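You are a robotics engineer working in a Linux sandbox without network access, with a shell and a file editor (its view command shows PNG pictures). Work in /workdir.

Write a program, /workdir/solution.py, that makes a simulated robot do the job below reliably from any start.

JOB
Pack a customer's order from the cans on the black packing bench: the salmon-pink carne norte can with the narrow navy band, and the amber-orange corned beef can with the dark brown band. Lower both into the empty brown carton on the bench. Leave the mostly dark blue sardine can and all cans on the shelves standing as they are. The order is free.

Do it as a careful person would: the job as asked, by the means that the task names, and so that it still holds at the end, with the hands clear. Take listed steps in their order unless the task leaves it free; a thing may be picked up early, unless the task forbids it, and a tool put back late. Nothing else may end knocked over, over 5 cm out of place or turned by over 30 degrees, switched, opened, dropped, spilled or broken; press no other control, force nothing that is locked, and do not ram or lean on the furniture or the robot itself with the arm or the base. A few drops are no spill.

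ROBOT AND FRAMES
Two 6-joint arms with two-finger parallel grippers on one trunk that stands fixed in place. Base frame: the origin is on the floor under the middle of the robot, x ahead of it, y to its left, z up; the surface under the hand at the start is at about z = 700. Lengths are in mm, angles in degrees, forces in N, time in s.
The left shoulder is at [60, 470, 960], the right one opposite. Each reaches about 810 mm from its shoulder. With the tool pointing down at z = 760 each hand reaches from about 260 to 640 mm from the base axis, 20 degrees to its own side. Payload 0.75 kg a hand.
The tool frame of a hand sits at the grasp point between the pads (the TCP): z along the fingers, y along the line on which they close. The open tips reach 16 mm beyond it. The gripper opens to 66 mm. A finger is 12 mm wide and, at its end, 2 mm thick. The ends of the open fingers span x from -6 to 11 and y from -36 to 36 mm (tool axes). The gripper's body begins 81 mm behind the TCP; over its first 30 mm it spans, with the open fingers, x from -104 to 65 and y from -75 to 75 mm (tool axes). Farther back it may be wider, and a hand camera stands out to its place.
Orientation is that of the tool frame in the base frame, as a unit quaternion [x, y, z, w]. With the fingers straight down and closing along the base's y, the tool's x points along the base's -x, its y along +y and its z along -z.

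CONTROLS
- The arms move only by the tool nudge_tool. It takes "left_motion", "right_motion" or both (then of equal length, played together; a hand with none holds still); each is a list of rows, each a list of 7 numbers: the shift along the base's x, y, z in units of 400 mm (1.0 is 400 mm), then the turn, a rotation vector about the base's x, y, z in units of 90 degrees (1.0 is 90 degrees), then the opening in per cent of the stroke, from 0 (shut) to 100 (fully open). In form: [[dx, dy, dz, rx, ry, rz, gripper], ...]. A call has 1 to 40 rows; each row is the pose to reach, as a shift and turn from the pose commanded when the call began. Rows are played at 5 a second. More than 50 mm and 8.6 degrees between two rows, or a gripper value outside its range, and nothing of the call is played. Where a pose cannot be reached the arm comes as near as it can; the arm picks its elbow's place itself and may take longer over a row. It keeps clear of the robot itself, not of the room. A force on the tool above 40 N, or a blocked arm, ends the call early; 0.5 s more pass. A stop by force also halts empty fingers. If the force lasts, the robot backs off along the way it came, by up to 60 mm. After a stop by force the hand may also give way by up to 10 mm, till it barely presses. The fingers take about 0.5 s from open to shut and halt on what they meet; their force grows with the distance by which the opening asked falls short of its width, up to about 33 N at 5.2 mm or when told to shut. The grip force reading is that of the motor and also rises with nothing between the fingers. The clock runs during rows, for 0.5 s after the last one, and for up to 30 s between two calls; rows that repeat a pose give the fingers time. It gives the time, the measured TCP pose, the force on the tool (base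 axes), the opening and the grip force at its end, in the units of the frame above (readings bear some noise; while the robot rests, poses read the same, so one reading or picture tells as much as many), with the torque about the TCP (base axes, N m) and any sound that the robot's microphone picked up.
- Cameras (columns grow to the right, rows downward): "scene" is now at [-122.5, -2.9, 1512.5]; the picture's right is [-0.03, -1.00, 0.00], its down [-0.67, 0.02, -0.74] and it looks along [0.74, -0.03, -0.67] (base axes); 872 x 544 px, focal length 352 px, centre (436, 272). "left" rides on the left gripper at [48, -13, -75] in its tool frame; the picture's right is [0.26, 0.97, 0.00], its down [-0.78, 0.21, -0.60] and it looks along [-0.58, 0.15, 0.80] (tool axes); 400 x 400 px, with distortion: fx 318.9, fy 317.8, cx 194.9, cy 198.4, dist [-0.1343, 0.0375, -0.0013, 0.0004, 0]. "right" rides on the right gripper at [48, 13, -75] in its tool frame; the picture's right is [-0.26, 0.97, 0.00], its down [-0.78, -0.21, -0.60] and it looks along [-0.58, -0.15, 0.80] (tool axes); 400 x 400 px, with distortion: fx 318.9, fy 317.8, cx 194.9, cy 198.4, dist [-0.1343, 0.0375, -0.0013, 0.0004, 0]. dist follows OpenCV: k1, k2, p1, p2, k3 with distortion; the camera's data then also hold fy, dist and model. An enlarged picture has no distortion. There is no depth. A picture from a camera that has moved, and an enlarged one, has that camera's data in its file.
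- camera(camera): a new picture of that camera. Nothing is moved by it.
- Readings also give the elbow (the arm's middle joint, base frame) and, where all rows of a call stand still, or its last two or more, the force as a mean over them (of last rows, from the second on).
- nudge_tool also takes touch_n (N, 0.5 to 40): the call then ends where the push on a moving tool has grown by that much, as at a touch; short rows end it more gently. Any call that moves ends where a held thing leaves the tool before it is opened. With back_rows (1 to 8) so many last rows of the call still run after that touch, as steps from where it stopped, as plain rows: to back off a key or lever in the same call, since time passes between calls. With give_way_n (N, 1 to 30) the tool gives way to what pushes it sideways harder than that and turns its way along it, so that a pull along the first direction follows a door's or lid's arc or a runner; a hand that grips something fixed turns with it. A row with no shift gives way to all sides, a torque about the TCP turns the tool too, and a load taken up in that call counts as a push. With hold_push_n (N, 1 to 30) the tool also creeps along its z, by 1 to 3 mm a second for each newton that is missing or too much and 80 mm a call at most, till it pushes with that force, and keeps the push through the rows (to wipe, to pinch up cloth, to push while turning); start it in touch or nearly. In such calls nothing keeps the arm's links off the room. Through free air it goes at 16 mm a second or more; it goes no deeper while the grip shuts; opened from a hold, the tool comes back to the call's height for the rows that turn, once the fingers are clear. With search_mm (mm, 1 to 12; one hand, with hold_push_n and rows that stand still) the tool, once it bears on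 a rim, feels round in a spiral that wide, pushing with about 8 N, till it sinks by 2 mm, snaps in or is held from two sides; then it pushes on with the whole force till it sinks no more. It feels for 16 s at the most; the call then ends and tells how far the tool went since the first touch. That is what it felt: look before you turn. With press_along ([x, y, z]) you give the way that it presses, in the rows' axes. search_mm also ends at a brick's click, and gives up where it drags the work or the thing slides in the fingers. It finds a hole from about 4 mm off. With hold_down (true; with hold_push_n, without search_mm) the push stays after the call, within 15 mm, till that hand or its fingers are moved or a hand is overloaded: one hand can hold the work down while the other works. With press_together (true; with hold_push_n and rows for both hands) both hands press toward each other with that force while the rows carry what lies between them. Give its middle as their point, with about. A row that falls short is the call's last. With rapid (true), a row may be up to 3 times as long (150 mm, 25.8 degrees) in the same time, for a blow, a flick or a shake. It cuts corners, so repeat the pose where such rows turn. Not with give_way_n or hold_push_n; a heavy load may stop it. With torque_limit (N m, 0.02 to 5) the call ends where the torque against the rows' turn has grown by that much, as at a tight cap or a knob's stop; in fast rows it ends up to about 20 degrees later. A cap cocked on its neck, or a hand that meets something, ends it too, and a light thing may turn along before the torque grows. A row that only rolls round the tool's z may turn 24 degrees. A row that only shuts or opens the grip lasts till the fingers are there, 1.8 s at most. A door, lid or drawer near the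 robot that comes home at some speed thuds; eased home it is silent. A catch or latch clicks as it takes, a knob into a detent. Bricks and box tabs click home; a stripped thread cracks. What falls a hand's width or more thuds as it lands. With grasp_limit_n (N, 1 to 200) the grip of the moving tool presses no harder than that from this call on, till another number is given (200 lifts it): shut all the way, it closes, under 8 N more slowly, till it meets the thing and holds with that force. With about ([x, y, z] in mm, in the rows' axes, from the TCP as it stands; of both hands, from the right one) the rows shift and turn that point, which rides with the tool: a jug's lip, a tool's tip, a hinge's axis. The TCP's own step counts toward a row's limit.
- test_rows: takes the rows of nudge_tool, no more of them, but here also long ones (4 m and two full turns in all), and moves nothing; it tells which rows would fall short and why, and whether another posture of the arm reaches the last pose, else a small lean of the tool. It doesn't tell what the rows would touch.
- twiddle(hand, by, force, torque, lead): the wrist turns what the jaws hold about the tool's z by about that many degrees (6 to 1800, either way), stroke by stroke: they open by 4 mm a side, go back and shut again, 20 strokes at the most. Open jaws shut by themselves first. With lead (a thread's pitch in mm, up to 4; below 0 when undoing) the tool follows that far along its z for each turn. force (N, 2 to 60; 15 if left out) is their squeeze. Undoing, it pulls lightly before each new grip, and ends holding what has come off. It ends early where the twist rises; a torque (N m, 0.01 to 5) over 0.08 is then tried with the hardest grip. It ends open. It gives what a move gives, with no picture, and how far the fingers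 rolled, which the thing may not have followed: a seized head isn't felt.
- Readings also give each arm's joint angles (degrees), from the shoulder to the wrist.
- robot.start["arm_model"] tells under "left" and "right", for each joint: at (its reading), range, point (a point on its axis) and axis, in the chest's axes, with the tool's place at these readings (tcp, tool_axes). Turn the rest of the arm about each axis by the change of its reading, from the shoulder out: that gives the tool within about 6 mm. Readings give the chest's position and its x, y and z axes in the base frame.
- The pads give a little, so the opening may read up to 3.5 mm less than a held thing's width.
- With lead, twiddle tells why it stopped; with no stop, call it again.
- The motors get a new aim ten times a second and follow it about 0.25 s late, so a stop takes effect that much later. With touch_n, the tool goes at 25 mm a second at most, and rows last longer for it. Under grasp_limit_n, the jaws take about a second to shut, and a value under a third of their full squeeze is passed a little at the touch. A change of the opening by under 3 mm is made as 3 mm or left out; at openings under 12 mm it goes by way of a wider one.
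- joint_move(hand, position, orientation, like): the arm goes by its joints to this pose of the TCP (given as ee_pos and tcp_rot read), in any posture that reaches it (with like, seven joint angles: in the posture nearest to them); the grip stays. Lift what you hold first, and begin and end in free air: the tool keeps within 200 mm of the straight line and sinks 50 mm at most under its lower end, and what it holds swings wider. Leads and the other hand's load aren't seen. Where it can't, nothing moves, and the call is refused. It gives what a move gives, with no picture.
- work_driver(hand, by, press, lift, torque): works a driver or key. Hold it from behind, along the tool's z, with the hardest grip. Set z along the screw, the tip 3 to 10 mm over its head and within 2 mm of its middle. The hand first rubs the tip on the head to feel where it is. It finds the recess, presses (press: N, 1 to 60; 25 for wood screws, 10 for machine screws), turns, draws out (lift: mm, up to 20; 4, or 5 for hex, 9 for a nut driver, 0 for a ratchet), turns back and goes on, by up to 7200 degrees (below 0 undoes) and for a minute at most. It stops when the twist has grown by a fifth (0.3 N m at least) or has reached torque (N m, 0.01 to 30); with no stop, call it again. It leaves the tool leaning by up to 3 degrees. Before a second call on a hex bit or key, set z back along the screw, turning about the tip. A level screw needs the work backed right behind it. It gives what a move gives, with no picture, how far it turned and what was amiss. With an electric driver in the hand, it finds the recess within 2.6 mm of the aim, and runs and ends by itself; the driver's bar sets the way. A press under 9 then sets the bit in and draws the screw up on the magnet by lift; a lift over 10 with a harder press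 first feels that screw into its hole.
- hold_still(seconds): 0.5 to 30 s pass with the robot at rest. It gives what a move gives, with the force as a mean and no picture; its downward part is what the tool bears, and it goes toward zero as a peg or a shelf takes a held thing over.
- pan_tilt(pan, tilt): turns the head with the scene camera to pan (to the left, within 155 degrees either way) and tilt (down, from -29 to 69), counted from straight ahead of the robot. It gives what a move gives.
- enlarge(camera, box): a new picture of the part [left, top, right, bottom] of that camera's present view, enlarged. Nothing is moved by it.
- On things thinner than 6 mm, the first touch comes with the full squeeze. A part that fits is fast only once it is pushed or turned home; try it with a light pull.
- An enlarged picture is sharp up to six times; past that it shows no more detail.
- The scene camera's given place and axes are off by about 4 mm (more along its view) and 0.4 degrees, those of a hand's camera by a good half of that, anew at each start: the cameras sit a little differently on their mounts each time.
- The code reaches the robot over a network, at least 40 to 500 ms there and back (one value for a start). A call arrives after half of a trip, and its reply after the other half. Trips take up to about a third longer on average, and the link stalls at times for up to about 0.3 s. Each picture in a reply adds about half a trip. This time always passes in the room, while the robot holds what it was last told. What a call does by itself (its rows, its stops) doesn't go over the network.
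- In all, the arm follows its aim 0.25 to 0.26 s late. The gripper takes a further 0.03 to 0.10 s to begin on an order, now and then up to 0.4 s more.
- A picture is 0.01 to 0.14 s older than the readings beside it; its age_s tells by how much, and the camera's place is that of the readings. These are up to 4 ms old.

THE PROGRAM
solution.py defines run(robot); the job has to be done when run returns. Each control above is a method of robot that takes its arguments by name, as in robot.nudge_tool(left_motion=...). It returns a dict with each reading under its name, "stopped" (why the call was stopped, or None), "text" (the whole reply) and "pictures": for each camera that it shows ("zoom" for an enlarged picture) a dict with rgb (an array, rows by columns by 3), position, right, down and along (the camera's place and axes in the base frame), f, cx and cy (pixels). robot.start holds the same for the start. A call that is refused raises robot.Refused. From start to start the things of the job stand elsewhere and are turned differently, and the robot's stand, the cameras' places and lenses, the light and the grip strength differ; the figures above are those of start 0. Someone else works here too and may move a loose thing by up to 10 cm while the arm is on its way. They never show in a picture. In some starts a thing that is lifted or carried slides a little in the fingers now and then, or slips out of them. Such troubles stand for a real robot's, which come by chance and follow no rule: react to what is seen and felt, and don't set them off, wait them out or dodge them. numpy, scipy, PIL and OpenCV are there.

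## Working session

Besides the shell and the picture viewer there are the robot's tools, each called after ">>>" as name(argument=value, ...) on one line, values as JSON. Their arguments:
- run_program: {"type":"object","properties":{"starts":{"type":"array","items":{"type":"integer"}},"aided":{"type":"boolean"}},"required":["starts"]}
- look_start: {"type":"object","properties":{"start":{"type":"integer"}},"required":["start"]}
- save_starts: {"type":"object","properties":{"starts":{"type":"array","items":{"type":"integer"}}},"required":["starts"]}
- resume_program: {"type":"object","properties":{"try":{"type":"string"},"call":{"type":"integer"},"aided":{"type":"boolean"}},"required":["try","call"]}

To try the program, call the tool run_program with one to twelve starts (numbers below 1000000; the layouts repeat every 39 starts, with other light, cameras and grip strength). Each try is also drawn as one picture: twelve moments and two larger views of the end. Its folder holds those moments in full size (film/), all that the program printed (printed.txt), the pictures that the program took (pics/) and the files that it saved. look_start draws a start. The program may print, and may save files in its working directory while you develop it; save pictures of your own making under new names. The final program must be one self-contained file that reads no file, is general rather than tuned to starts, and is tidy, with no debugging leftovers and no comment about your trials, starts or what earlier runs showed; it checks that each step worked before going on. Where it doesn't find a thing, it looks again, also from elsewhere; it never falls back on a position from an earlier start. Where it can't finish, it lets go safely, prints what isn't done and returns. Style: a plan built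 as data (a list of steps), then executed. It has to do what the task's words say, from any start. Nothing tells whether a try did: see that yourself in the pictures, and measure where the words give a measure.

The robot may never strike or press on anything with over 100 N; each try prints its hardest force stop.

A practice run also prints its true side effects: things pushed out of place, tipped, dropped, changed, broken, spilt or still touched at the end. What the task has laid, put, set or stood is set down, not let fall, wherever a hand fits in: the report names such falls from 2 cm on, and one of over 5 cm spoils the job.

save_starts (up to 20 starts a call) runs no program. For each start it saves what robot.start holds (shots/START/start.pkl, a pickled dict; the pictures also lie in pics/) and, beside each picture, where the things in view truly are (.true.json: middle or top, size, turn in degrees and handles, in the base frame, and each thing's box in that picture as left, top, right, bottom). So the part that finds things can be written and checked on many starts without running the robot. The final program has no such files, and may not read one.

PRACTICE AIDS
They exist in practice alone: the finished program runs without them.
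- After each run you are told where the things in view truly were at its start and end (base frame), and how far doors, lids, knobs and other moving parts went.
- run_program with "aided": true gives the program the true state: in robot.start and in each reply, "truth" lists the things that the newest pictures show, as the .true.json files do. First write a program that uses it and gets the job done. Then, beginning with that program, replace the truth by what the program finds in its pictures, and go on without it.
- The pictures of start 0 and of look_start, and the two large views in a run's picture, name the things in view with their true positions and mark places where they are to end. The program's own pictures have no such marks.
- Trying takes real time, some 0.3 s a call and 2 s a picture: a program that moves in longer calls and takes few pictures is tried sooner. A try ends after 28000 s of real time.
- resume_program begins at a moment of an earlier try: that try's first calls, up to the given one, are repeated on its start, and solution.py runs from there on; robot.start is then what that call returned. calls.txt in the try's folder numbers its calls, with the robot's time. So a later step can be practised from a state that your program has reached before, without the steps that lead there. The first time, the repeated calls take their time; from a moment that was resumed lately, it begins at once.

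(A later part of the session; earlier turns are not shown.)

```bash
cd /workdir; cat parts/2_vision.py
```

```text
# ---------------------------------------------------------------------- seeing

class View:
    """A picture with its camera."""

    def __init__(self, picture, tint=(0.0, 0.0)):
        self.rgb = np.asarray(picture["rgb"], np.float32)
        self.position = np.asarray(picture["position"], float)
        self.axes = np.array([picture["right"], picture["down"], picture["along"]], float)
        self.focal = np.array([picture["f"], picture.get("fy", picture["f"])], float)
        self.centre = np.array([picture["cx"], picture["cy"]], float)
        self.distortion = np.asarray(picture.get("dist", np.zeros(5)), float)
        self.size = np.array(self.rgb.shape[1::-1])
        log = np.log(cv2.GaussianBlur(self.rgb, (0, 0), 0.8) + 4.0)
        self.brightness = log.max(-1)
        self.raw_chroma = log[..., [0, 2]] - log[..., [1]]
        self.balance(tint)

    def balance(self, tint):
        """Take the light's tint off, and rate each pixel against each colour."""
        self.tint = np.asarray(tint, np.float32)
        chroma = self.raw_chroma - self.tint
        fits = {name: np.exp(-0.5 * ((chroma - np.float32([r, b])) ** 2).sum(-1) / spread ** 2)
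                for name, (r, b, spread) in COLOURS.items()}
        total = sum(fits.values()) + 0.02
        self.colour = {name: fit / total for name, fit in fits.items()}
        light = np.clip((self.brightness - 4.2) / 0.5, 0.0, 1.0)
        self.colour["white"] = self.colour["grey"] * light
        self.colour["black"] = self.colour["grey"] * (1.0 - light)
        self.metal = self.brightness - 1.5 * np.linalg.norm(chroma, axis=-1)

    def remount(self, reading, pose):
        """Move the camera along with its hand, from the pose as read to the pose as it truly is."""
        turn = pose.rotation * reading.rotation.inv()
        self.position = pose.position + turn.apply(self.position - reading.position)
        self.axes = turn.apply(self.axes)

    def project(self, points):
        local = (np.asarray(points) - self.position) @ self.axes.T
        flat = np.clip(local[..., :2] / np.maximum(local[..., 2:], 1.0), -3.0, 3.0)
        if self.distortion.any():
            k1, k2, p1, p2, k3 = self.distortion
            x, y = flat[..., 0], flat[..., 1]
            r2 = x * x + y * y
            gain = 1.0 + r2 * (k1 + r2 * (k2 + r2 * k3))
            flat = np.stack([x * gain + 2 * p1 * x * y + p2 * (r2 + 2 * x * x),
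                             y * gain + 2 * p2 * x * y + p1 * (r2 + 2 * y * y)], -1)
        return flat * self.focal + self.centre - 0.5

    def shows(self, pixels, margin=1):
        return ((pixels >= margin) & (pixels <= self.size - 1 - margin)).all(-1)

    def sample(self, image, pixels):
        """The image's values at the pixels, and zero off the picture."""
        flat = pixels.reshape(-1, 2).astype(np.float32)
        padded = np.pad(flat, ((0, -len(flat) % 1024), (0, 0))).reshape(-1, 1024, 2)
        values = cv2.remap(np.asarray(image, np.float32), padded, None, cv2.INTER_LINEAR)
        return values.ravel()[:len(flat)].reshape(pixels.shape[:-1])

    def cover(self, polygons):
        """A mask of the pixels that the convex hulls of the given point sets cover."""
        mask = np.zeros(self.brightness.shape, np.uint8)
        for points in polygons:
            cv2.fillConvexPoly(mask, cv2.convexHull(np.round(self.project(points)).astype(np.int32)), 1)
        return mask.astype(bool)


def climb(rate, start, steps, rounds=4):
    """Improve a set of parameters on ever finer grids; rate takes one set to a row."""
    best, steps = np.asarray(start, float), np.asarray(steps, float)
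    offsets = grid(*[(-2, -1, 0, 1, 2) if step else (0,) for step in steps])
    for _ in range(rounds):
        trials = best + offsets * steps
        rates = rate(trials)
        best, steps = trials[rates.argmax()], steps / 2
    return best, float(rates.max())


def bench_tint(view):
    """The light's tint, taken from the black bench."""
    pixels = view.project(grid(np.arange(300, 700, 10), np.arange(-400, 600, 10), [BENCH_Z]))
    pixels = np.round(pixels[view.shows(pixels)]).astype(int)
    brightness = view.brightness[pixels[:, 1], pixels[:, 0]]
    dark = pixels[brightness <= np.median(brightness)]
    return np.median(view.raw_chroma[dark[:, 1], dark[:, 0]], axis=0)


def card_tint(view, carton):
    """The light's tint, taken from the carton's bright front flap."""
    flap = view.cover([carton.place(CARTON_FLAPS[2])]) & (view.colour["card"] > 0.3)
    if flap.sum() < 100:
        return view.tint
    return np.median(view.raw_chroma[flap], axis=0) - COLOURS["card"][:2]


def find_carton(view, near=None):
    """Fit the outline of the rim and the flaps to the card-coloured pixels."""
    card = view.colour["card"] * np.clip((view.brightness - 3.6) / 0.5, 0.0, 1.0)
    share = np.linspace(0.04, 0.96, 24)[:, None]
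    back, right, front, left = CARTON_FLAPS
    # Edges with card on one side and the bench or the carton's dark inside on the other.
    edges = [(back[0], back[1]), (right[3], right[2]), (front[0], front[3]), (front[3], front[2]),
             (front[2], front[1]), (left[3], left[2])]
    outline = np.concatenate([a + share * (b - a) for a, b in edges])
    onward = np.concatenate([np.repeat([unit(b - a)], len(share), 0) for a, b in edges])
    rim = front[0] + share * (front[1] - front[0])
    faces = np.concatenate([front[0] + share * (front[1] - front[0]) + (front[3] - front[0]) / 2,
                            back[0] + share * (back[1] - back[0]) - 25.0 * UP])

    def pixels_of(poses, points):
        along = level(poses[:, 2])[:, None]
        placed = points[:, :1] * along + points[:, 1:2] * np.cross(UP, along) + points[:, 2:] * UP
        return view.project(placed + np.c_[poses[:, :2], np.zeros(len(poses))][:, None])

    def rate(poses, image, shade, reach):
        at = pixels_of(poses, outline)
        tangent = unit(pixels_of(poses, outline + onward) - at)
        inward = reach * np.stack([-tangent[..., 1], tangent[..., 0]], -1)
        contrast = (view.sample(image, at + inward) - view.sample(image, at - inward)).mean(-1)
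        at, down = pixels_of(poses, rim), np.array([0.0, reach])
        lip = np.clip(view.sample(shade, at + down) - view.sample(shade, at - down), -0.8, 0.8).mean(-1)
        return contrast + 0.3 * lip + 0.5 * view.sample(image, pixels_of(poses, faces)).mean(-1)

    def rater(blur):
        width = blur * view.focal[0] / 900.0
        image, shade = (cv2.GaussianBlur(np.float32(layer), (0, 0), width) for layer in (card, view.brightness))
        return lambda poses: rate(poses, image, shade, 1.3 * width)

    if near is None:
        poses = grid(np.arange(280, 680, 16), np.arange(-320, 321, 16), np.arange(-36, 37, 6))
    else:
        poses = [*near.middle, near.yaw] + grid(np.arange(-120, 121, 12), np.arange(-120, 121, 12), np.arange(-24, 25, 6))
    coarse = rater(10.0)
    pose, _ = climb(coarse, poses[coarse(poses).argmax()], (6, 6, 2), rounds=2)
    pose, score = climb(rater(3.0), pose, (3, 3, 1))
    return Carton(pose[:2], pose[2], score)


class BenchMap:
    """Where the bench is, and how high other cartons with their goods rise on it."""

    CELL = 4.0
    CORNER = np.array([60.0, -780.0])
    SHAPE = (230, 410)

    def __init__(self, view, carton):
        cells = np.c_[grid(*map(np.arange, self.SHAPE)) * self.CELL + self.CORNER, np.zeros(np.prod(self.SHAPE))]
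        cells = cells.reshape(*self.SHAPE, 3)
        packing = cv2.dilate(np.uint8(view.cover(carton.place(CARTON_PANELS))), np.ones((9, 9), np.uint8))

        def seen(image, height):
            return view.sample(image, view.project(cells + height * UP))

        def patches(mask, width):
            mask = cv2.morphologyEx(np.uint8(mask), cv2.MORPH_OPEN, np.ones((width, width), np.uint8))
            count, labels = cv2.connectedComponents(mask)
            return sorted((labels == label for label in range(1, count)), key=np.sum, reverse=True)

        def hull(mask):
            filled = np.zeros(self.SHAPE, np.uint8)
            return cv2.fillConvexPoly(filled, cv2.convexHull(cv2.findNonZero(np.uint8(mask))), 1) > 0

        brightness = seen(view.brightness, BENCH_Z)
        grey = (seen(view.colour["grey"], BENCH_Z) > 0.5) & (cells[..., 0] > 300) & (cells[..., 0] < 900)
        dark = grey & (brightness < np.median(brightness[grey]) + 0.3)
        hidden = seen(packing, BENCH_Z) > 0.5
        bench = hull(patches(dark | hidden, 7)[0] & dark)
        bench = np.maximum.accumulate(bench[::-1], axis=0)[::-1]

        # A flap's hem hangs a little above the bench; goods are heaped up behind the front edge.
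        hem = BENCH_Z + 20.0
        card = (seen(view.colour["card"], hem) > 0.6) & (seen(view.brightness, hem) > 4.0)
        self.heights = np.zeros(self.SHAPE, np.float32)
        for patch in patches(card & (seen(packing, hem) < 0.5) & bench, 11):
            if patch.sum() * self.CELL ** 2 > 6000:
                block = np.maximum.accumulate(hull(patch), axis=0)
                heap = np.interp(self.CELL * block.cumsum(axis=0), (0, 20, 140), (hem, RIM_Z, RIM_Z + 75.0))
                self.heights = np.maximum(self.heights, heap * block)
        widen = np.ones((15, 15), np.uint8)
        self.free = (cv2.dilate(np.uint8(bench), widen) > 0) & (cv2.erode(self.heights, widen) == 0)

    @classmethod
    def index(cls, points):
        cells = np.round((points[..., :2] - cls.CORNER) / cls.CELL).astype(int)
        return np.clip(cells[..., 0], 0, cls.SHAPE[0] - 1), np.clip(cells[..., 1], 0, cls.SHAPE[1] - 1)


def behind_carton(view, carton, points):
    """Which points a wall or a flap of the carton hides from the camera."""
    rays = points - view.position
    hidden = np.zeros(points.shape[:-1], bool)
    for a, b, c, d in carton.place(CARTON_PANELS):
        for corners in ((a, b, c), (a, c, d)):
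            weights = rays @ np.linalg.inv(np.array(corners) - view.position)
            hidden |= (weights > 0).all(-1) & (weights.sum(-1) > 1.0)
    return hidden


def can_patches(eye, centres, axes):
    """Points on what the eye sees of cans in the given poses: body, band, end, and just beside them."""
    to_eye = eye - centres
    along = (to_eye * axes).sum(-1, keepdims=True)
    facing = unit(to_eye - along * axes)
    beside = np.cross(axes, facing)
    frames = np.stack([facing, beside, axes], 1)

    def side(heights):
        turn, height = grid(np.radians([-60, -40, -20, 0, 20, 40, 60]), heights).T
        return np.c_[CAN_RADIUS * np.cos(turn), CAN_RADIUS * np.sin(turn), height]

    turn, radius = grid(np.radians(np.arange(0, 360, 36)), [12.0, 22.0]).T
    disc = np.c_[radius * np.cos(turn), radius * np.sin(turn), np.zeros_like(turn)]
    margin = np.r_[grid([0.0], [-CAN_RADIUS - 7, CAN_RADIUS + 7], np.linspace(-36, 36, 7)), side([-51])]
    body, band, end, rest = (centres[:, None] + points @ frames
                             for points in (side([-37, -27, -17, -7, 3, 11]), side([24, 31, 38]), disc, margin))
    return body, band, end + (np.sign(along) * axes * CAN_HEIGHT / 2)[:, None], rest


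def can_rater(view, name, carton, distance):
    """A function that tells how well cans in given poses explain the picture, about 1 at best."""
    main, band, lid = (view.colour[colour] for colour in LABELS[name])
    white, black = view.colour["white"], view.colour["black"]
    evidence = [1.4 * main + 0.55 * white - 0.4 - 0.3 * black,
                1.4 * band + 0.6 * white - 0.4 - 0.3 * main,
                1.5 * np.maximum(lid, white) - 0.9 - 0.7 * np.minimum(lid, black),
                -(main + band)]
    evidence = [cv2.GaussianBlur(image, (0, 0), 2.0 * view.focal[0] / distance) for image in evidence]
    weights = (0.5, 0.35, 0.3, 0.3)

    def rate(centres, axes):
        total = 0.0
        for points, image, weight in zip(can_patches(view.position, centres, axes), evidence, weights):
            pixels = view.project(points)
            visible = view.shows(pixels) & ~behind_carton(view, carton, points)
            total = total + weight * (view.sample(image, pixels) * visible).mean(-1) / (0.25 + 0.75 * visible.mean(-1))
        return total

    return rate


def resting(poses, standing):
    """Centres and axes of cans that stand, or lie, at poses given as x, y and heading."""
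    height = BENCH_Z + (CAN_HEIGHT / 2 if standing else CAN_RADIUS)
    centres = np.c_[poses[:, :2], np.full(len(poses), height)]
    return centres, np.tile(UP, (len(poses), 1)) if standing else level(poses[:, 2])


def spots_round(point, reach):
    span = np.arange(-reach, reach + 0.1, 6.0)
    return point[:2] + grid(span, span)


def find_cans(view, name, carton, spots):
    """The standing or lying cans at the spots that best explain the label's colours, best first."""
    distance = np.linalg.norm(np.r_[spots.mean(0), BENCH_Z + CAN_HEIGHT / 2] - view.position)
    rate = can_rater(view, name, carton, distance)
    label = sum(view.colour[colour] for colour in LABELS[name][:2])
    label = cv2.GaussianBlur(label, (0, 0), 5.0 * view.focal[0] / distance)
    found = []
    for standing, heights, headings, stride in ((True, (15, 40, 75), [0], 1), (False, (35,), range(0, 360, 20), 3)):
        seen = np.max([view.sample(label, view.project(np.c_[spots, np.full(len(spots), BENCH_Z + height)]))
                       for height in heights], axis=0)
        likely = spots[seen > 0.08][::stride]
        if not len(likely):
            continue
        poses = np.concatenate([np.c_[likely, np.full(len(likely), heading)] for heading in headings])
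        rates = rate(*resting(poses, standing))
        for _ in range(3):
            if rates.max() <= 0.0:
                break
            start = poses[rates.argmax()]
            rates[np.linalg.norm(poses[:, :2] - start[:2], axis=1) < 50.0] = -1.0
            pose, score = climb(lambda trials: rate(*resting(trials, standing)), start, (4, 4, 0 if standing else 6))
            found.append(Can(*(part[0] for part in resting(pose[None], standing)), score))
    return sorted(found, key=lambda can: -can.score)


def follow_can(view, name, carton, can, reach=36.0):
    """Find a can near where it is expected, taking its height and its axis as known."""
    rate = can_rater(view, name, carton, np.linalg.norm(can.centre - view.position))

    def rate_spots(spots):
        return rate(np.c_[spots, np.full(len(spots), can.centre[2])], np.tile(can.axis, (len(spots), 1)))

    spots = spots_round(can.centre, reach)
    spot, score = climb(rate_spots, spots[rate_spots(spots).argmax()], (3, 3))
    return Can(np.r_[spot, can.centre[2]], can.axis, score)


def fit_lid(view, can, reach=14.0, tilt=6.0):
    """Measure a can from the outline of its bright lid, near where it is expected.

    The score of the result is the share of the outline that was found.
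    """
    sight = unit(can.lid - view.position)
    sideways = unit(np.cross(sight, can.axis + [1e-3, 0.0, 0.0]))
    shifts = np.array([sideways, np.cross(sight, sideways), sight])
    toward = np.cross(sideways, can.axis)
    turn = np.radians(np.arange(0, 360, 6.0))
    spokes = np.outer(np.cos(turn), toward) + np.outer(np.sin(turn), sideways)
    # On the camera's side the bright outline is the lower edge of the seam.
    near_side = spokes @ (view.position - can.lid) > CAN_RADIUS
    drop = np.outer(np.where(near_side, SEAM_HEIGHT, 0.5), can.axis)
    scale = view.focal[0] / np.linalg.norm(can.lid - view.position)

    def outline(lid, lean=(0.0, 0.0)):
        tilted = Rotation.from_rotvec(lean[0] * sideways + lean[1] * toward, degrees=True)
        return view.project(lid[..., None, :] + tilted.apply(CAN_RADIUS * spokes - drop)), tilted

    def normals(pixels):
        tangent = unit(np.roll(pixels, -1, -2) - np.roll(pixels, 1, -2))
        normal = np.stack([tangent[..., 1], -tangent[..., 0]], -1)
        return normal * np.sign((normal * (pixels - pixels.mean(-2, keepdims=True))).sum(-1, keepdims=True))

    soft = cv2.GaussianBlur(view.metal, (0, 0), 1.1 * scale)

    def rate(offsets):
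        pixels, _ = outline(can.lid + offsets @ shifts)
        outward = 2.0 * scale * normals(pixels)
        step = np.clip(view.sample(soft, pixels - outward) - view.sample(soft, pixels + outward), -0.7, 0.7)
        return (step * view.shows(pixels + outward)).mean(-1)

    span = np.arange(-reach, reach + 0.1, 2.0)
    offsets = grid(span, span, np.linspace(-reach, reach, 5))
    offset, _ = climb(rate, offsets[rate(offsets).argmax()], (1, 1, 3), rounds=2)

    fit = np.r_[offset, 0.0, 0.0]
    for window in (2.5, 1.5, 1.0):
        pixels, _ = outline(can.lid + fit[:3] @ shifts, fit[3:])
        outward = normals(pixels)
        runs = np.linspace(-window, window, 25) * scale
        rays = pixels[:, None] + runs[:, None] * outward[:, None]
        half = max(0.5 * scale, 1.0) * outward[:, None]
        step = view.sample(view.metal, rays - half) - view.sample(view.metal, rays + half)
        edges = rays[np.arange(len(rays)), step.argmax(-1)]
        good = (step.max(-1) > 0.15) & view.shows(rays, 2).all(-1)

        def misses(values):
            moved, _ = outline(can.lid + values[:3] @ shifts, values[3:])
            return ((moved - edges) * outward).sum(-1) / scale

        def cost(values):
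            return np.r_[misses(values)[good] / 0.3, values[:3] / (3 * reach), values[3:] / tilt]

        fit = least_squares(cost, fit, loss="cauchy", f_scale=1.5).x
    axis = outline(can.lid, fit[3:])[1].apply(can.axis)
    found = float((good & (np.abs(misses(fit)) < 0.5)).mean())
    return Can(can.lid + fit[:3] @ shifts - axis * CAN_HEIGHT / 2, axis, found)
```

```bash
cd /workdir; cat parts/3_planner.py parts/4_arm.py
```

```text
# -------------------------------------------------------------------- planning

AMPLE = 32.0  # more clearance than this is of no further use
OUT_OF_REACH = 60.0  # a pose with this much strain is not tried


def box_edges(ranges):
    """Points along the edges of a box."""
    spans = [np.linspace(low, high, math.ceil((high - low) / 10) + 1) for low, high in ranges]
    return np.concatenate([grid(*ranges[:i], spans[i], *ranges[i + 1:]) for i in range(3)])


HAND_POINTS = np.unique(np.concatenate([box_edges(box) * [1, mirror, 1]
                                        for box in HAND_BOXES for mirror in (1, -1)]).round(1), axis=0)


class Room:
    """The distance from any place to the carton, the given cans and the other goods on the bench."""

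    def __init__(self, bench, carton, cans):
        along, down = grid(np.linspace(0, 1, 130), np.linspace(0, 1, 25)).T[..., None]
        points = [(a + along * (b - a)) * (1 - down) + (d + along * (c - d)) * down
                  for a, b, c, d in carton.place(CARTON_PANELS)]
        points = np.concatenate(points + [can.points() for can in cans])
        heights = bench.heights.copy()
        np.maximum.at(heights, BenchMap.index(points), points[:, 2])
        cell = BenchMap.CELL
        flat = np.stack([cv2.distanceTransform(np.uint8(heights < z - cell / 2), cv2.DIST_L2, 5)
                         for z in np.arange(BENCH_Z, CARRY_Z + AMPLE, cell)])
        flat = cell * np.minimum(flat, AMPLE / cell)
        self.field = flat.copy()
        for rise in range(1, int(AMPLE / cell)):
            self.field[rise:] = np.minimum(self.field[rise:], np.hypot(flat[:-rise], rise * cell))

    def clearance(self, points):
        """The least distance of each set of points."""
        levels = np.round((points[..., 2] - BENCH_Z) / BenchMap.CELL).astype(int)
        return self.field[(np.clip(levels, 0, len(self.field) - 1), *BenchMap.index(points))].min(-1)


def tightness(clearance):
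    return 100.0 * (1.0 - clearance / AMPLE) ** 3


def strain(shoulder, positions, frames):
    """How hard tool poses are for an arm: zero in easy postures, steeply more toward its limits."""
    closing, fingers = frames[..., 1], frames[..., 2]
    wrist = positions - WRIST_TO_TCP * fingers - shoulder
    span = np.linalg.norm(wrist, axis=-1)
    outward = level(heading_of(wrist))
    bend = np.arccos(np.clip((UPPER_ARM ** 2 + span ** 2 - FOREARM ** 2) / (2 * UPPER_ARM * span), -1.0, 1.0))
    rise = (np.arcsin(wrist[:, 2] / span) + bend)[:, None]
    forearm = unit(wrist - UPPER_ARM * (np.cos(rise) * outward + np.sin(rise) * UP))
    hinge = unit(np.cross(forearm, fingers))

    def between(a, b):
        return np.degrees(np.arccos(np.clip((a * b).sum(-1), -1.0, 1.0)))

    def beyond(value, easy, limit):
        return OUT_OF_REACH * np.maximum((value - easy) / (limit - easy), 0.0) ** 3

    pitch = between(forearm, fingers)
    return (beyond(span, 530.0, 594.0) + beyond(span, 330.0, 220.0) + beyond(pitch, 100.0, 122.0)
            + beyond(pitch, 45.0, 12.0) + beyond(between(hinge, np.cross(UP, outward)), 10.0, 85.0)
            + beyond(between(hinge, closing), 0.0, 170.0))


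def overhead(shoulder, pose, height):
    """A pose raised to a height, and leant outward as far as the arm needs to get there."""
    position = np.r_[pose.position[:2], height]
    hinge = np.cross(level(heading_of(position - shoulder)), UP)
    rotations = Rotation.from_rotvec(np.outer(np.arange(0.0, 25.0), hinge), degrees=True) * pose.rotation
    spans = np.linalg.norm(position - rotations.apply(WRIST_TO_TCP * UP) - shoulder, axis=1)
    return Pose(position, rotations[int(np.maximum(spans, 572.0).argmin())])


def plan_look(room, shoulder, point):
    """An easy pose above everything from which the hand camera has a free view of a point."""
    headings, leans = grid(np.arange(0, 360, 10), np.arange(-10, 31, 5)).T
    rotations = hand_frame(headings, leans)
    eyes, sights = rotations.apply(EYE), rotations.apply(SIGHT)
    rays = sights * (PASS_Z + eyes[:, 2:] - point[2]) / sights[:, 2:]
    positions = point + rays - eyes
    line_of_sight = point + np.linspace(0.15, 1.0, 30)[:, None] * rays[:, None]
    costs = (strain(shoulder, positions, rotations.as_matrix()) + tightness(room.clearance(line_of_sight))
             + np.linalg.norm(rays, axis=1) / 20.0)
    return Pose(positions[costs.argmin()], rotations[int(costs.argmin())])


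@dataclass
class Choice:
    """A pose for the hand, with the clearance that it leaves and what speaks against it."""
    pose: Pose
    clearance: float
    cost: float


def best_pose(room, shoulder, rotations, anchor, targets, extra, load=()):
    """The easiest and roomiest pose that brings a point of the tool frame to one of the targets."""
    which, target = grid(np.arange(len(rotations)), np.arange(len(targets))).astype(int).T
    frames = rotations.as_matrix()[which]
    positions = targets[target] - frames @ anchor
    costs = strain(shoulder, positions, frames)
    easy = np.flatnonzero(costs < OUT_OF_REACH)
    if not len(easy):
        return None
    points = positions[easy, None] + np.concatenate([HAND_POINTS, *load]) @ frames[easy].transpose(0, 2, 1)
    clearances = np.minimum(room.clearance(points), points[:, :len(HAND_POINTS), 2].min(-1) - BENCH_Z + 10.0)
    costs = costs[easy] + extra[target[easy]] + tightness(clearances)
    best = costs.argmin()
    return Choice(Pose(positions[easy[best]], rotations[int(which[easy[best]])]), clearances[best], costs[best])


def plan_set_down(room, shoulder, carton, rotation, held, fine=True):
    """Where a can, held as given in the tool frame, can rest on the carton's floor."""
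    can = Pose(np.zeros(3), rotation).from_tool(held)
    turn, across, along = (5.0, 4, 15) if fine else (15.0, 8, 30)
    spots = grid(np.arange(-64, 33, across), np.arange(-120, 121, along), [FLOOR_Z + can.centre[2] - can.lowest])
    targets = carton.place(spots)
    roomy = room.clearance(targets[:, None]) >= AMPLE
    # A can in the middle would be in the way of the next one.
    in_the_way = np.maximum(60.0 - np.abs(spots[roomy, 1]), 0.0) / 6.0
    rotations = about_up(np.arange(-120.0, 121.0, turn)) * rotation
    # The can may come nearer to a wall than the hand: it does not have to pass the rim there.
    return best_pose(room, shoulder, rotations, held.centre, targets[roomy], in_the_way, [held.points(CAN_RADIUS - 8.0)])


def plan_grip(room, shoulder, carton, can):
    """The grip on a can that does best both where it is and in the carton."""
    if can.standing:
        headings, depths = np.arange(0.0, 360.0, 5.0), (22.0, 28.0, 34.0)
    else:
        headings, depths = heading_of(can.axis) + np.array([0.0, 180.0]), (CAN_HEIGHT / 2,)
    best = None
    for lean, depth in itertools.product(range(0, 51, 5), depths):
        shallow_or_slanted = np.array([(depths[-1] - depth) / 3.0 + (lean / 20.0) ** 2])
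        target = can.lid - depth * can.axis
        grip = best_pose(room, shoulder, hand_frame(headings, lean), PINCH, target[None], shallow_or_slanted)
        if grip is None or (best and grip.cost >= best.cost):
            continue
        set_down = plan_set_down(room, shoulder, carton, grip.pose.rotation, grip.pose.into_tool(can), fine=False)
        if set_down and (best is None or grip.cost + set_down.cost < best.cost):
            best = replace(grip, cost=grip.cost + set_down.cost)
    return best


# ---------------------------------------------------------------------- moving

OPEN, SHUT = 100.0, 0.0


class Setback(Exception):
    """A step has not worked out."""


class Arm:
    """One arm. Its poses are the readings, corrected by what its camera has seen."""

    ROW_SHIFT, ROW_TURN, MOST_ROWS = 28.0, 6.5, 38
    # The error of the readings is taken as a shift of the wrist and a twist about it.
    LEVER = np.array([0.0, 0.0, WRIST_TO_TCP])

    def __init__(self, robot, side):
        self.robot, self.side = robot, side
        self.readings = robot.start
        self.opening = OPEN
        self.tint = None
        self.forget_calibration()

    def read(self, name):
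        return self.readings[f"{self.side}_{name}"]

    @property
    def shoulder(self):
        return SHOULDERS[self.side] + self.shift

    @property
    def reading(self):
        return Pose(np.array(self.read("ee_pos"), float), Rotation.from_quat(self.read("tcp_rot")))

    @property
    def pose(self):
        wrist = self.reading.backed(-self.LEVER)
        return Pose(wrist.position + self.shift, wrist.rotation * self.twist).backed(self.LEVER)

    def reading_at(self, pose):
        wrist = pose.backed(-self.LEVER)
        return Pose(wrist.position - self.shift, wrist.rotation * self.twist.inv()).backed(self.LEVER)

    def calibrate(self, seen, known, tilt_doubt):
        """Correct the readings so that a can, seen from the present pose, comes to lie where it is known to be."""
        in_tool, twist, shift = self.pose.into_tool(seen), self.twist, self.shift

        def misses(change):
            self.twist, self.shift = twist * Rotation.from_rotvec(change[:3], degrees=True), shift + change[3:]
            can = self.pose.from_tool(in_tool)
            return np.r_[(can.lid - known.lid) / 0.3, np.degrees(can.axis - known.axis) / tilt_doubt,
                         change[:3] / 2.5, change[3:] / 6.0]

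        misses(least_squares(misses, np.zeros(6)).x)

    def forget_calibration(self):
        self.twist, self.shift = Rotation.identity(), np.zeros(3)

    def view(self):
        view = View(self.robot.camera(camera=self.side)["pictures"][self.side])
        view.remount(self.reading, self.pose)
        if self.tint is None:
            self.tint = bench_tint(view)
        view.balance(self.tint)
        return view

    def play(self, rows):
        self.readings = self.robot.nudge_tool(**{f"{self.side}_motion": rows})
        return self.readings["stopped"]

    def travel(self, *goals, pace=1.0):
        """Go through the poses in straight lines; tells why the move was stopped, if it was."""
        start = last = self.reading
        rows = []
        for goal in map(self.reading_at, goals):
            shift, turn = goal.position - last.position, (goal.rotation * last.rotation.inv()).as_rotvec(degrees=True)
            count = math.ceil(max(np.linalg.norm(shift) / self.ROW_SHIFT, np.linalg.norm(turn) / self.ROW_TURN, 0.1) / pace)
            for share in np.arange(1, count + 1) / count:
                turned = Rotation.from_rotvec(share * turn, degrees=True) * last.rotation * start.rotation.inv()
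                rows.append([*(last.position + share * shift - start.position) / 400.0,
                             *turned.as_rotvec(degrees=True) / 90.0, self.opening])
            last = goal
        if len(rows) > self.MOST_ROWS:
            return self.travel(*goals, pace=pace * 1.15)
        return self.play(np.array(rows + rows[-1:]).tolist())

    def off(self, goal):
        """How far the hand is beside a pose, above it and turned from it."""
        pose = self.pose
        return (np.linalg.norm(pose.position[:2] - goal.position[:2]), pose.position[2] - goal.position[2],
                math.degrees((goal.rotation * pose.rotation.inv()).magnitude()))

    def steer(self, goal, rise):
        """One short move onto a pose's vertical. Small turns are left out: they only stir up the joints' friction."""
        pose = self.pose
        rotation = goal.rotation if self.off(goal)[2] > 2.5 else pose.rotation
        return self.travel(Pose(np.r_[goal.position[:2], pose.position[2] + rise], rotation))

    def reach(self, *goals, tolerance=6.0, pace=1.0):
        """Go through free air to the last pose, and make up for how far the soft joints trail."""
        stopped = self.travel(*goals, pace=pace)
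        for _ in range(5):
            beside, above, turn = self.off(goals[-1])
            if stopped or (beside < tolerance and abs(above) < 9.0 and turn < 4.0):
                break
            stopped = self.steer(goals[-1], -above if abs(above) > 6.0 else 0.0)
        beside, above, _ = self.off(goals[-1])
        if stopped or math.hypot(beside, above) > tolerance + 15.0:
            raise Setback(f"the {self.side} arm did not get where it was sent")

    def sink(self, goal, step):
        """Go down in short steps, to a pose or till something bears the hand; tells how far above the pose it ends.

        The force reading is mostly friction, so it counts only where the hand has stopped following.
        """
        limit = 14.0
        for _ in range(30):
            beside, above, _ = self.off(goal)
            if above < 2.0 and beside < 3.0:
                break
            drop = np.clip(above, 0.0, step if beside < 4.0 else 2.0)
            stopped = self.steer(goal, -drop)
            push = self.read("ft_force")[2]
            if drop > 3.0 and above - self.off(goal)[1] > 0.7 * drop:
                limit = push + 4.0
            elif stopped or push > limit:
                break
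        return self.off(goal)[1]

    def set_fingers(self, opening, ease=0.0):
        """Open or shut, after easing the hand up by so much."""
        rows = [[0.0, 0.0, ease / 400.0, 0.0, 0.0, 0.0, width] for width in [self.opening] * 2 + [opening] * 4]
        self.opening = opening
        self.play(rows)

    @property
    def holds_can(self):
        return self.opening == SHUT and abs(self.read("gripper_width") - 2 * CAN_RADIUS) < 7.0

    def park(self):
        """Rise, and swing out of the head camera's view."""
        outward = np.sign(SHOULDERS[self.side][1])
        rest = Pose(np.array([290.0, 620.0 * outward, 1080.0]), hand_frame(30.0 * outward, 0.0))
        if self.pose.position[2] < PASS_Z - 15.0:
            self.travel(overhead(self.shoulder, self.pose, PASS_Z + 10.0))
        if np.linalg.norm(self.pose.position - rest.position) > 60.0:
            self.travel(rest)
```

```bash
cd /workdir; cat parts/5_job.py; cat dev/shim.py dev/show.py dev/data.py
```

```text
# --------------------------------------------------------------------- the job

SURE, LIKELY = 0.4, 0.22  # scores at which a can is taken as found, or as worth a closer look
GOOD_OUTLINE, CLEAR_OUTLINE = 0.55, 0.75
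LINE_UP_Z = BENCH_Z + CAN_HEIGHT + 37.0


class Job:
    """What is known of the bench, and the steps that pack a can."""

    def __init__(self, robot):
        self.robot = robot
        self.arms = {side: Arm(robot, side) for side in SHOULDERS}
        self.tint = self.carton = self.bench = None
        self.cans = {}
        self.packed = set()
        self.arm = self.grip = self.held = self.set_down = None

    # Looking with the head.

    def head_view(self, points):
        """An enlarged picture of the head camera that shows the given points."""
        pixels = self.wide.project(points)
        low, high = np.maximum(pixels.min(0), 0), np.minimum(pixels.max(0), self.wide.size)
        reply = self.robot.enlarge(camera="scene", box=[int(value) for value in (*low, *high)])
        return View(reply["pictures"]["zoom"], self.tint)

    def close_up(self, point):
        return self.head_view(point + grid([-70, 70], [-120, 120], [-70, 70]))

    def room(self, name):
        return Room(self.bench, self.carton, [can for other, can in self.cans.items() if other != name])

    def spot(self, view, name):
        """The can as the head camera shows it on the bench, or None."""
        spots = grid(np.arange(*WORK_AREA[0], 6), np.arange(*WORK_AREA[1], 6))
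        spots = spots[self.bench.free[BenchMap.index(spots)] & (self.carton.depth(spots) < -20.0)]
        best = None
        for guess in find_cans(view, name, self.carton, spots)[:3]:
            if guess.score < LIKELY / 2 or (best and best.score > SURE):
                break
            for can in find_cans(self.close_up(guess.centre), name, self.carton, spots_round(guess.centre, 24))[:1]:
                if can.score > (best.score if best else LIKELY):
                    best = can
        return best

    # The steps.

    def survey(self, name):
        for arm in self.arms.values():
            arm.park()
        self.robot.pan_tilt(pan=0, tilt=48)
        self.wide = View(self.robot.camera(camera="scene")["pictures"]["scene"])
        self.tint = bench_tint(self.wide)
        view = self.head_view(grid([250, 800], [-520, 560], [BENCH_Z]))
        rough = find_carton(view)
        self.tint = card_tint(view, rough)
        view.balance(self.tint)
        self.carton = find_carton(view, rough)
        if self.carton.score < 0.7:
            raise Setback("the carton is not in sight")
        self.bench = BenchMap(view, self.carton)
        for other in LABELS.keys() - self.packed:
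            self.cans.pop(other, None)
            can = self.spot(view, other)
            if can:
                self.cans[other] = can
        if name not in self.cans:
            raise Setback("it is not in sight")

    def look_closer(self, name):
        can = self.cans[name]
        if not can.standing:
            raise Setback("it lies")
        self.arm = arm = min(self.arms.values(), key=lambda arm: np.linalg.norm(arm.shoulder - can.centre))
        arm.forget_calibration()
        arm.reach(plan_look(self.room(name), arm.shoulder, can.lid), tolerance=20.0)
        seen = fit_lid(arm.view(), can, reach=44.0)
        if seen.score < GOOD_OUTLINE:
            raise Setback("the hand camera does not show it where the head saw it")
        arm.calibrate(seen, can, tilt_doubt=3.0)

    def choose_grip(self, name):
        choice = plan_grip(self.room(name), self.arm.shoulder, self.carton, self.cans[name])
        if choice is None:
            raise Setback("it is out of reach")
        self.grip = choice.pose

    def line_up(self, name):
        arm, can = self.arm, self.cans[name]
        # A little to the camera's side, so that the whole lid is in its picture.
        ready = self.grip.backed([10.0, 0.0, 0.0])
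        ready.position[2] = LINE_UP_Z
        arm.reach(overhead(arm.shoulder, ready, PASS_Z - 20.0))
        for look in range(5):
            arm.reach(ready, tolerance=3.0, pace=0.7)
            seen = fit_lid(arm.view(), can)
            error = np.linalg.norm(seen.lid - can.lid)
            if seen.score < GOOD_OUTLINE or error > 20.0:
                raise Setback("it is no longer where it was")
            arm.calibrate(seen, can, tilt_doubt=0.8)
            if look and error < 3.0:
                return
        raise Setback("the fingers do not line up with it")

    def grasp(self, name):
        arm, can = self.arm, self.cans[name]
        if arm.sink(self.grip, step=13.0) > 6.0:
            raise Setback("something is in the way of the fingers")
        seen = fit_lid(arm.view(), can, reach=8.0, tilt=2.0)
        arm.set_fingers(SHUT)
        self.held = arm.pose.into_tool(can)
        self.check_hold()

    def check_hold(self):
        arm = self.arm
        if not arm.holds_can:
            raise Setback("it is not in the fingers")
        view, believed = arm.view(), arm.pose.from_tool(self.held)
        seen = max((fit_lid(view, believed, reach, tilt=6.0) for reach in (2.0, 14.0)), key=lambda can: can.score)
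        if seen.score > CLEAR_OUTLINE:
            self.held = arm.pose.into_tool(seen)

    def sight_held(self, name):
        """Correct the arm's readings by where the head camera shows the held can."""
        believed = self.arm.pose.from_tool(self.held)
        seen = follow_can(self.close_up(believed.centre), name, self.carton, believed)
        if seen.score > LIKELY / 2:
            self.arm.calibrate(believed, seen, tilt_doubt=30.0)

    def lift(self, name):
        arm = self.arm
        arm.reach(arm.pose.shifted(60.0 * UP), overhead(arm.shoulder, arm.pose, CARRY_Z), tolerance=15.0, pace=0.6)
        self.check_hold()

    def carry(self, name):
        arm = self.arm
        choice = plan_set_down(self.room(name), arm.shoulder, self.carton, self.grip.rotation, self.held)
        if choice is None:
            raise Setback("the carton is out of reach")
        self.set_down = choice.pose
        hover = self.set_down.shifted(-25.0 * level(self.carton.yaw))
        arm.reach(overhead(arm.shoulder, hover, CARRY_Z), tolerance=10.0, pace=0.7)
        self.check_hold()
        self.head_view(grid([250, 800], [-520, 560], [BENCH_Z]))
        self.sight_held(name)

    def lower(self, name):
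        arm = self.arm
        entry = self.set_down.shifted(100.0 * UP)
        arm.reach(entry.shifted(35.0 * UP - 25.0 * level(self.carton.yaw)), entry, tolerance=5.0, pace=0.5)
        self.check_hold()
        self.sight_held(name)
        self.set_down.position[2] += FLOOR_Z - self.set_down.from_tool(self.held).lowest
        short = arm.sink(self.set_down.shifted(14.0 * UP), step=18.0) + 14.0
        if short < 20.0:
            short = arm.sink(self.set_down.shifted(-25.0 * UP), step=5.0) - 25.0
        if short > 15.0:
            raise Setback("something is in the way in the carton")

    def release(self, name):
        arm = self.arm
        self.check_hold()
        expected = Can(np.r_[arm.pose.from_tool(self.held).centre[:2], FLOOR_Z + CAN_HEIGHT / 2], UP)
        arm.set_fingers(OPEN, ease=6.0)
        arm.reach(arm.pose.shifted(45.0 * UP), tolerance=15.0, pace=0.4)
        seen = fit_lid(arm.view(), expected)
        if seen.score < GOOD_OUTLINE:
            raise Setback("it does not stand where it was put")
        self.cans[name] = seen
        self.packed.add(name)
        arm.park()
        self.close_up(seen.centre)

    def recover(self):
        if self.arm:
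            self.arm.set_fingers(OPEN)
            self.arm.park()


PACKING = (Job.survey, Job.look_closer, Job.choose_grip, Job.line_up, Job.grasp,
           Job.lift, Job.carry, Job.lower, Job.release)
ATTEMPTS = 3


def run(robot):
    job = Job(robot)
    for _ in range(ATTEMPTS):
        plan = [(step, name) for name in ORDER if name not in job.packed for step in PACKING]
        try:
            for step, name in plan:
                step(job, name)
            return
        except Setback as setback:
            print(f"The {name}: {setback}.")
            job.recover()


# ---- development tracer (not part of the final program)
import pickle as _pk, time as _time, traceback as _tb
np.set_printoptions(suppress=True, linewidth=220, precision=1)
import builtins as _bi
_TR = open("trace.txt", "w")
def print(*a, **k):
    _bi.print(*a, file=_TR, flush=True)
    if not str(a[0]).startswith((" ", "end")) and not _ST.get("quiet"): _bi.print(*a)
_LOG = []; _ST = {"step": "", "clock": 0.0}
def _d(p):
    M = p.rotation.as_matrix()
    return "%s az%.0f l%.0f" % (p.position.round(1), heading_of(np.cross(M[:, 1], UP)), np.degrees(np.arccos(-M[2, 2])))
class _Rec:
    def __init__(s, r): s._r = r; s.start = r.start; s.Refused = r.Refused
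    def __getattr__(s, n):
        f = getattr(s._r, n)
        def g(**k):
            r = f(**k); _ST["clock"] = r.get("clock", _ST["clock"])
            if r.get("truth"): _ST["truth"] = r["truth"]
            _LOG.append((_ST["step"], n, k, r)); return r
        return g
def _wrap(cls, name, after):
    f = getattr(cls, name)
    def g(*a, **k):
        r = f(*a, **k); after(r, *a, **k); return r
    g.__name__ = name; setattr(cls, name, g)
def _gwrap(name, after):
    f = globals()[name]
    def g(*a, **k):
        r = f(*a, **k); after(r, *a, **k); return r
    globals()[name] = g
def _trav(r, a, *goals, **k):
    if goals: print("   t%.1f go %s err %s F %s w %.1f/%.0f %s %s" % (_ST["clock"], _d(goals[-1]), a.pose.position - goals[-1].position, np.array(a.read("ft_force")), a.read("gripper_width"), a.read("gripper_force"), k.get("touch_n", ""), (r or "")[:70]))
_wrap(Arm, "travel", _trav)
_wrap(Arm, "set_fingers", lambda r, a, o, **k: print("   fingers", o, "w %.1f/%.0f" % (a.read("gripper_width"), a.read("gripper_force")), _d(a.pose), np.array(a.read("ft_force")), r or ""))
_wrap(Arm, "calibrate", lambda r, a, *x, **k: print("   calib twist", a.twist.as_rotvec(degrees=True), "shift", a.shift))
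def _fl(r, v, c, *a, **k):
    print("   lid score %.2f d %s tilt %s" % (r.score, r.lid - c.lid, np.degrees(r.axis[:2] - c.axis[:2]))); _LOG.append((_ST["step"], "fit", None, (v.position, v.axes, c.centre, c.axis, r.centre, r.axis, r.score)))
_gwrap("fit_lid", _fl)
_gwrap("follow_can", lambda r, v, n, c, can, **k: print("   head score %.2f d %s" % (r.score, r.centre - can.centre)))
_gwrap("plan_grip", lambda r, *a, **k: print("   grip", r and "%s clr %.0f cost %.0f" % (_d(r.pose), r.clearance, r.cost)))
_gwrap("plan_set_down", lambda r, room, sh, c, rot, held, fine=True: fine and print("   setdown", r and "%s clr %.0f cost %.0f rel %s" % (_d(r.pose), r.clearance, r.cost, r.pose.from_tool(held).centre[:2] - c.middle)))
def _steps():
    out = []
    for f in PACKING:
        def g(job, name, f=f):
            _ST["step"] = f.__name__ + " " + name; _ST["job"] = job; _bi.print("%s t%.0f" % (_ST["step"], _ST["clock"]), file=_TR)
            try: f(job, name)
            except Setback as e: _ST.setdefault('notes', []).append('%s: %s' % (_ST['step'][:14], e)); raise
            if f.__name__ in ("survey", "release"): print("   carton", job.carton.middle, "%.1f %.2f" % (job.carton.yaw, job.carton.score), {n[:5]: "%s%s %.2f" % (c.centre, "" if c.standing else " lying", c.score) for n, c in job.cans.items()})
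        out.append(g)
    return tuple(out)
PACKING = _steps()
_run = run
def run(robot):
    try: _run(_Rec(robot))
    finally:
        print("end t%.0f" % _ST["clock"]); _pk.dump(_LOG, open("log.pkl", "wb"))
import sys,pickle,numpy as np,cv2
from PIL import Image
def logs(run): return pickle.load(open(f'/workdir/runs/{run}/log.pkl','rb'))
def tile(ims,cols,out,h=None):
    if h: ims=[np.array(Image.fromarray(i).resize((round(i.shape[1]*h/i.shape[0]),h),Image.LANCZOS)) for i in ims]
    rows=[np.hstack(ims[i:i+cols]) for i in range(0,len(ims),cols)]; w=max(r.shape[1] for r in rows)
    Image.fromarray(np.vstack([np.pad(r,((0,0),(0,w-r.shape[1]),(0,0))) for r in rows])).save(out)
if __name__=='__main__':
    run,kind,steps,cols,h=sys.argv[1:6]; ims=[]
    for st,n,k,r in logs(run):
        if n==kind and any(x in st for x in steps.split(',')):
            im=list(r['pictures'].values())[0]['rgb'].copy(); cv2.putText(im,st[:14],(4,im.shape[0]-8),0,.6,(0,255,0),2); ims.append(im)
    tile(ims[:int(sys.argv[6]) if len(sys.argv)>6 else 99],int(cols),'/workdir/pics/'+('a' if kind=='camera' else 'b')+'.png',int(h))
import pickle,numpy as np
np.set_printoptions(suppress=True,linewidth=200,precision=2)
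S=[1,2,3,5,6,9,11,12,13,15,18,19]
def load(s): return pickle.load(open(f'/workdir/runs/005_start{s}/log.pkl','rb'))
def truth(r): return {t['name']+('_top' if 'top' in t else ''):t for t in r['truth']}
def pic(r): return list(r['pictures'].values())[0]
```

```bash
cd /workdir; cat runs/008_start1/trace.txt | cut -c1-200 | head -70; ls runs/008_start1 runs/008_start1/film | head -40
```

```text
survey carne norte can t0
   t4.4 go [ 290.  620. 1080.] az30 l0 err [-2.3 -1.4  3. ] F [-8.6 -7.9 -8. ] w 65.9/0  
   t9.1 go [ 290. -620. 1080.] az-30 l0 err [-1.2  2.1  4.9] F [ -9.    6.8 -10.8] w 65.9/0  
   carton [492.1  25.2] -1.1 1.10 {'sardi': '[606. 487. 744.] 0.59', 'carne': '[622. 239. 744.] 0.29', 'corne': '[ 585. -240.  744.] 0.57'}
look_closer carne norte can t11
   t22.7 go [509.7 279.9 943. ] az-20 l0 err [-1.7  4.3 -2. ] F [-20.2   8.7  -5.1] w 65.9/0  
   lid score 0.97 d [-7.1 15.2 -4.7] tilt [ 1.1 -3.9]
   calib twist [ 1.7 -1.8  0.2] shift [ 0.6 -0.9  1.2]
choose_grip carne norte can t23
   grip [622.  243.7 776.2] az-90 l35 clr 8 cost 103
line_up carne norte can t23
   t28.1 go [622.  251.9 923. ] az-90 l37 err [ 0.9 -2.  -2.7] F [-30.1   4.5  -2.6] w 65.9/0  
   t30.4 go [622.  251.9 825. ] az-90 l35 err [1.3 0.5 4.3] F [-4.5  1.5  4.5] w 65.9/0  
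   lid score 0.13 d [-15.7  -7.7  -3.1] tilt [-0.2 -2.7]
The carne norte can: it is no longer where it was.
   fingers 100.0 w 65.9/0 [622.9 252.4 827.4] az-90 l35 [-10.9   2.1   3.4] 
   t35.3 go [622.9 252.4 953. ] az-90 l38 err [ -0.8  -2.  -28.7] F [-3.3  0.3 -8.6] w 65.9/0  
   t40.4 go [ 290.  620. 1080.] az30 l0 err [ 4.6  0.8 26.2] F [-0.6 -1.2 -9.5] w 65.9/0  
survey carne norte can t40
   carton [491.8  25.2] -1.1 1.11 {'sardi': '[605.5 486.5 744. ] 0.60', 'carne': '[556.5 271.5 744. ] 0.55', 'corne': '[ 585. -240.  744.] 0.58'}
look_closer carne norte can t42
   t51.8 go [479.6 299.5 943. ] az-20 l10 err [-5.7  3.3  3.4] F [-18.3   8.   -3.2] w 65.9/0  
   lid score 0.97 d [-8.3 14.  -2.3] tilt [ 1.4 -5.1]
   calib twist [ 1.7 -1.8  0.2] shift [ 0.9 -0.1  0.8]
choose_grip carne norte can t52
   grip [556.7 273.4 777. ] az-95 l20 clr 27 cost 21
line_up carne norte can t52
   t57.0 go [557.5 282.7 923. ] az-95 l20 err [ 0.7 -3.4 -1.2] F [-23.5   4.9  -3.2] w 65.9/0  
   t59.2 go [557.5 282.7 825. ] az-95 l20 err [ 2.2 -0.1  4.7] F [ 5.4 -1.4  5.5] w 65.9/0  
   lid score 0.83 d [-15.5 -13.    0.3] tilt [ 5.3 -3. ]
The carne norte can: it is no longer where it was.
   fingers 100.0 w 65.9/0 [559.1 283.2 828.7] az-95 l20 [ 2.3 -1.   5.1] 
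   t64.1 go [559.1 283.2 953. ] az-95 l20 err [ -2.6  -0.2 -27.4] F [-1.1 -0.3 -9.4] w 65.9/0  
   t69.3 go [ 290.  620. 1080.] az30 l0 err [ 6.3 -0.8 21.2] F [ -0.5  -0.7 -10.3] w 65.9/0  
survey carne norte can t69
   carton [491.8  25.2] -1.2 1.11 {'sardi': '[605.5 486.5 744. ] 0.60', 'carne': '[556.5 271.5 744. ] 0.55', 'corne': '[ 585. -240.  744.] 0.58'}
look_closer carne norte can t71
   t80.6 go [479.6 299.5 943. ] az-20 l10 err [-5.4  3.4  4.3] F [-16.6   7.6  -1.8] w 65.9/0  
   lid score 0.95 d [-8.5 14.  -2. ] tilt [ 2.3 -4.9]
   calib twist [ 1.6 -1.9  0.3] shift [ 0.5 -0.2  0.4]
choose_grip carne norte can t81
   grip [556.7 273.4 777. ] az-95 l20 clr 27 cost 21
line_up carne norte can t81
   t85.8 go [557.5 282.7 923. ] az-95 l20 err [ 0.3 -1.7 -3.8] F [-23.2   4.9  -3.3] w 65.9/0  
   t88.0 go [557.5 282.7 825. ] az-95 l20 err [ 3.8 -0.9  6.8] F [ 3.8 -0.4  5.2] w 65.9/0  
   t89.4 go [557.5 282.7 825. ] az-95 l20 err [-0.3  1.  -1.9] F [ 6.8 -0.2  4.7] w 65.9/0  
   lid score 0.82 d [-14.5 -15.4  -2.2] tilt [ 5.7 -1. ]
The carne norte can: it is no longer where it was.
   fingers 100.0 w 65.9/0 [556.4 283.8 822.1] az-95 l20 [ 3.9 -1.2  3.6] 
   t94.4 go [556.4 283.8 953. ] az-95 l20 err [ -3.6  -0.4 -24.8] F [-1.8  0.3 -9.7] w 65.9/0  
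   t99.5 go [ 290.  620. 1080.] az30 l0 err [ 6.8 -2.6 17.8] F [ 1.7  0.2 -8.9] w 65.9/0  
end t100
runs/008_start1:
calls.txt
film
film.png
log.pkl
pics
printed.txt
solution.py
trace.txt

runs/008_start1/film:
00_0s.png
01_11s.png
02_17s.png
03_28s.png
04_40s.png
05_42s.png
06_57s.png
07_64s.png
08_71s.png
09_86s.png
10_92s.png
11_100s.png
```

```bash
cd /workdir; cat runs/007_start0/trace.txt | cut -c1-170; cat dev/t6.py; cat dev/t5.py
```

```text
import sys,time; sys.path[:0]=['dev','.']
from data import *; from solution import *
s=1
L=load(s); a=[r for t,r in L if t=='area'][0]; T=truth(a)
v=View(pic(a)); v.balance(bench_tint(v)); c=find_carton(v); v.balance(card_tint(v,c)); c=find_carton(v,c); B=BenchMap(v,c)
o=np.array(T['can carton_top']['top']); off=np.r_[c.middle-o[:2],0]
k=Can(np.array(T[CARNE_NORTE]['centre'])+off,UP); room=Room(B,c,[]); sh=SHOULDERS['left']
print('     ',''.join('%5d   '%az for az in range(-150,70,15)))
for roll in (-12,0,12):
  for lean in (0,10,20,30,40,50,60):
    row=''
    for az in range(-150,70,15):
        R=hand_frame(az,lean)*Rotation.from_euler('x',roll,degrees=True); p=k.lid-22*UP-R.apply(PINCH); P=p+R.apply(HAND_POINTS); cl=room.clearance(P[:,None])
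        st=strain(sh,p[None],R.as_matrix()[None])[0]
        row+='%3d/%-4d'%(cl.min(),st) if st<99 else '   .    '
    print('%3d %2d'%(roll,lean),row)
import sys,time; sys.path[:0]=['dev','.']
from data import *; from solution import *
def desc(p):
    M=p.rotation.as_matrix(); return 'az %4.0f lean %2.0f'%(heading_of(np.cross(M[:,1],UP)),np.degrees(np.arccos(-M[2,2])))
def span(sh,p): return np.linalg.norm(p.position-200*p.rotation.apply([0,0,1])-sh)
for s in S:
    L=load(s); a=[r for t,r in L if t=='area'][0]; T=truth(a)
    v=View(pic(a)); v.balance(bench_tint(v)); c=find_carton(v); v.balance(card_tint(v,c)); c=find_carton(v,c); B=BenchMap(v,c)
    o=np.array(T['can carton_top']['top']); off=np.r_[c.middle-o[:2],0]
    cans={n:Can(np.array(T[n]['centre'])+off if n in T else o+off+[114,456,40],UP) for n in LABELS}
    for n in ORDER:
        sh=min(SHOULDERS.values(),key=lambda x:np.linalg.norm(x-cans[n].centre))
        t0=time.time(); room=Room(B,c,[k for m,k in cans.items() if m!=n]); g=plan_grip(room,sh,c,cans[n])
        if g is None: print(s,n,'NONE'); continue
        h=g.pose.into_tool(cans[n]); d=plan_set_down(room,sh,c,g.pose.rotation,h); k=d.pose.from_tool(h)
        print('%2d'%s,n[:5],'look',desc(plan_look(room,sh,cans[n].lid)),'|',desc(g.pose),'d %.0f'%(788-g.pose.backed(PINCH).position[2]),'clr %.0f span %.0f'%(g.clearance,span(sh,g.pose)),'up',desc(overhead(sh,g.pose,CARRY_Z))[-2:],'| down',desc(d.pose)[:8],(k.centre[:2]-c.middle).round(),'clr %.0f span %.0f cost %.0f/%.0f'%(d.clearance,span(sh,d.pose),d.cost,g.cost),'%.1fs'%(time.time()-t0))
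        cans[n]=kcat: runs/007_start0/trace.txt: No such file or directory
```

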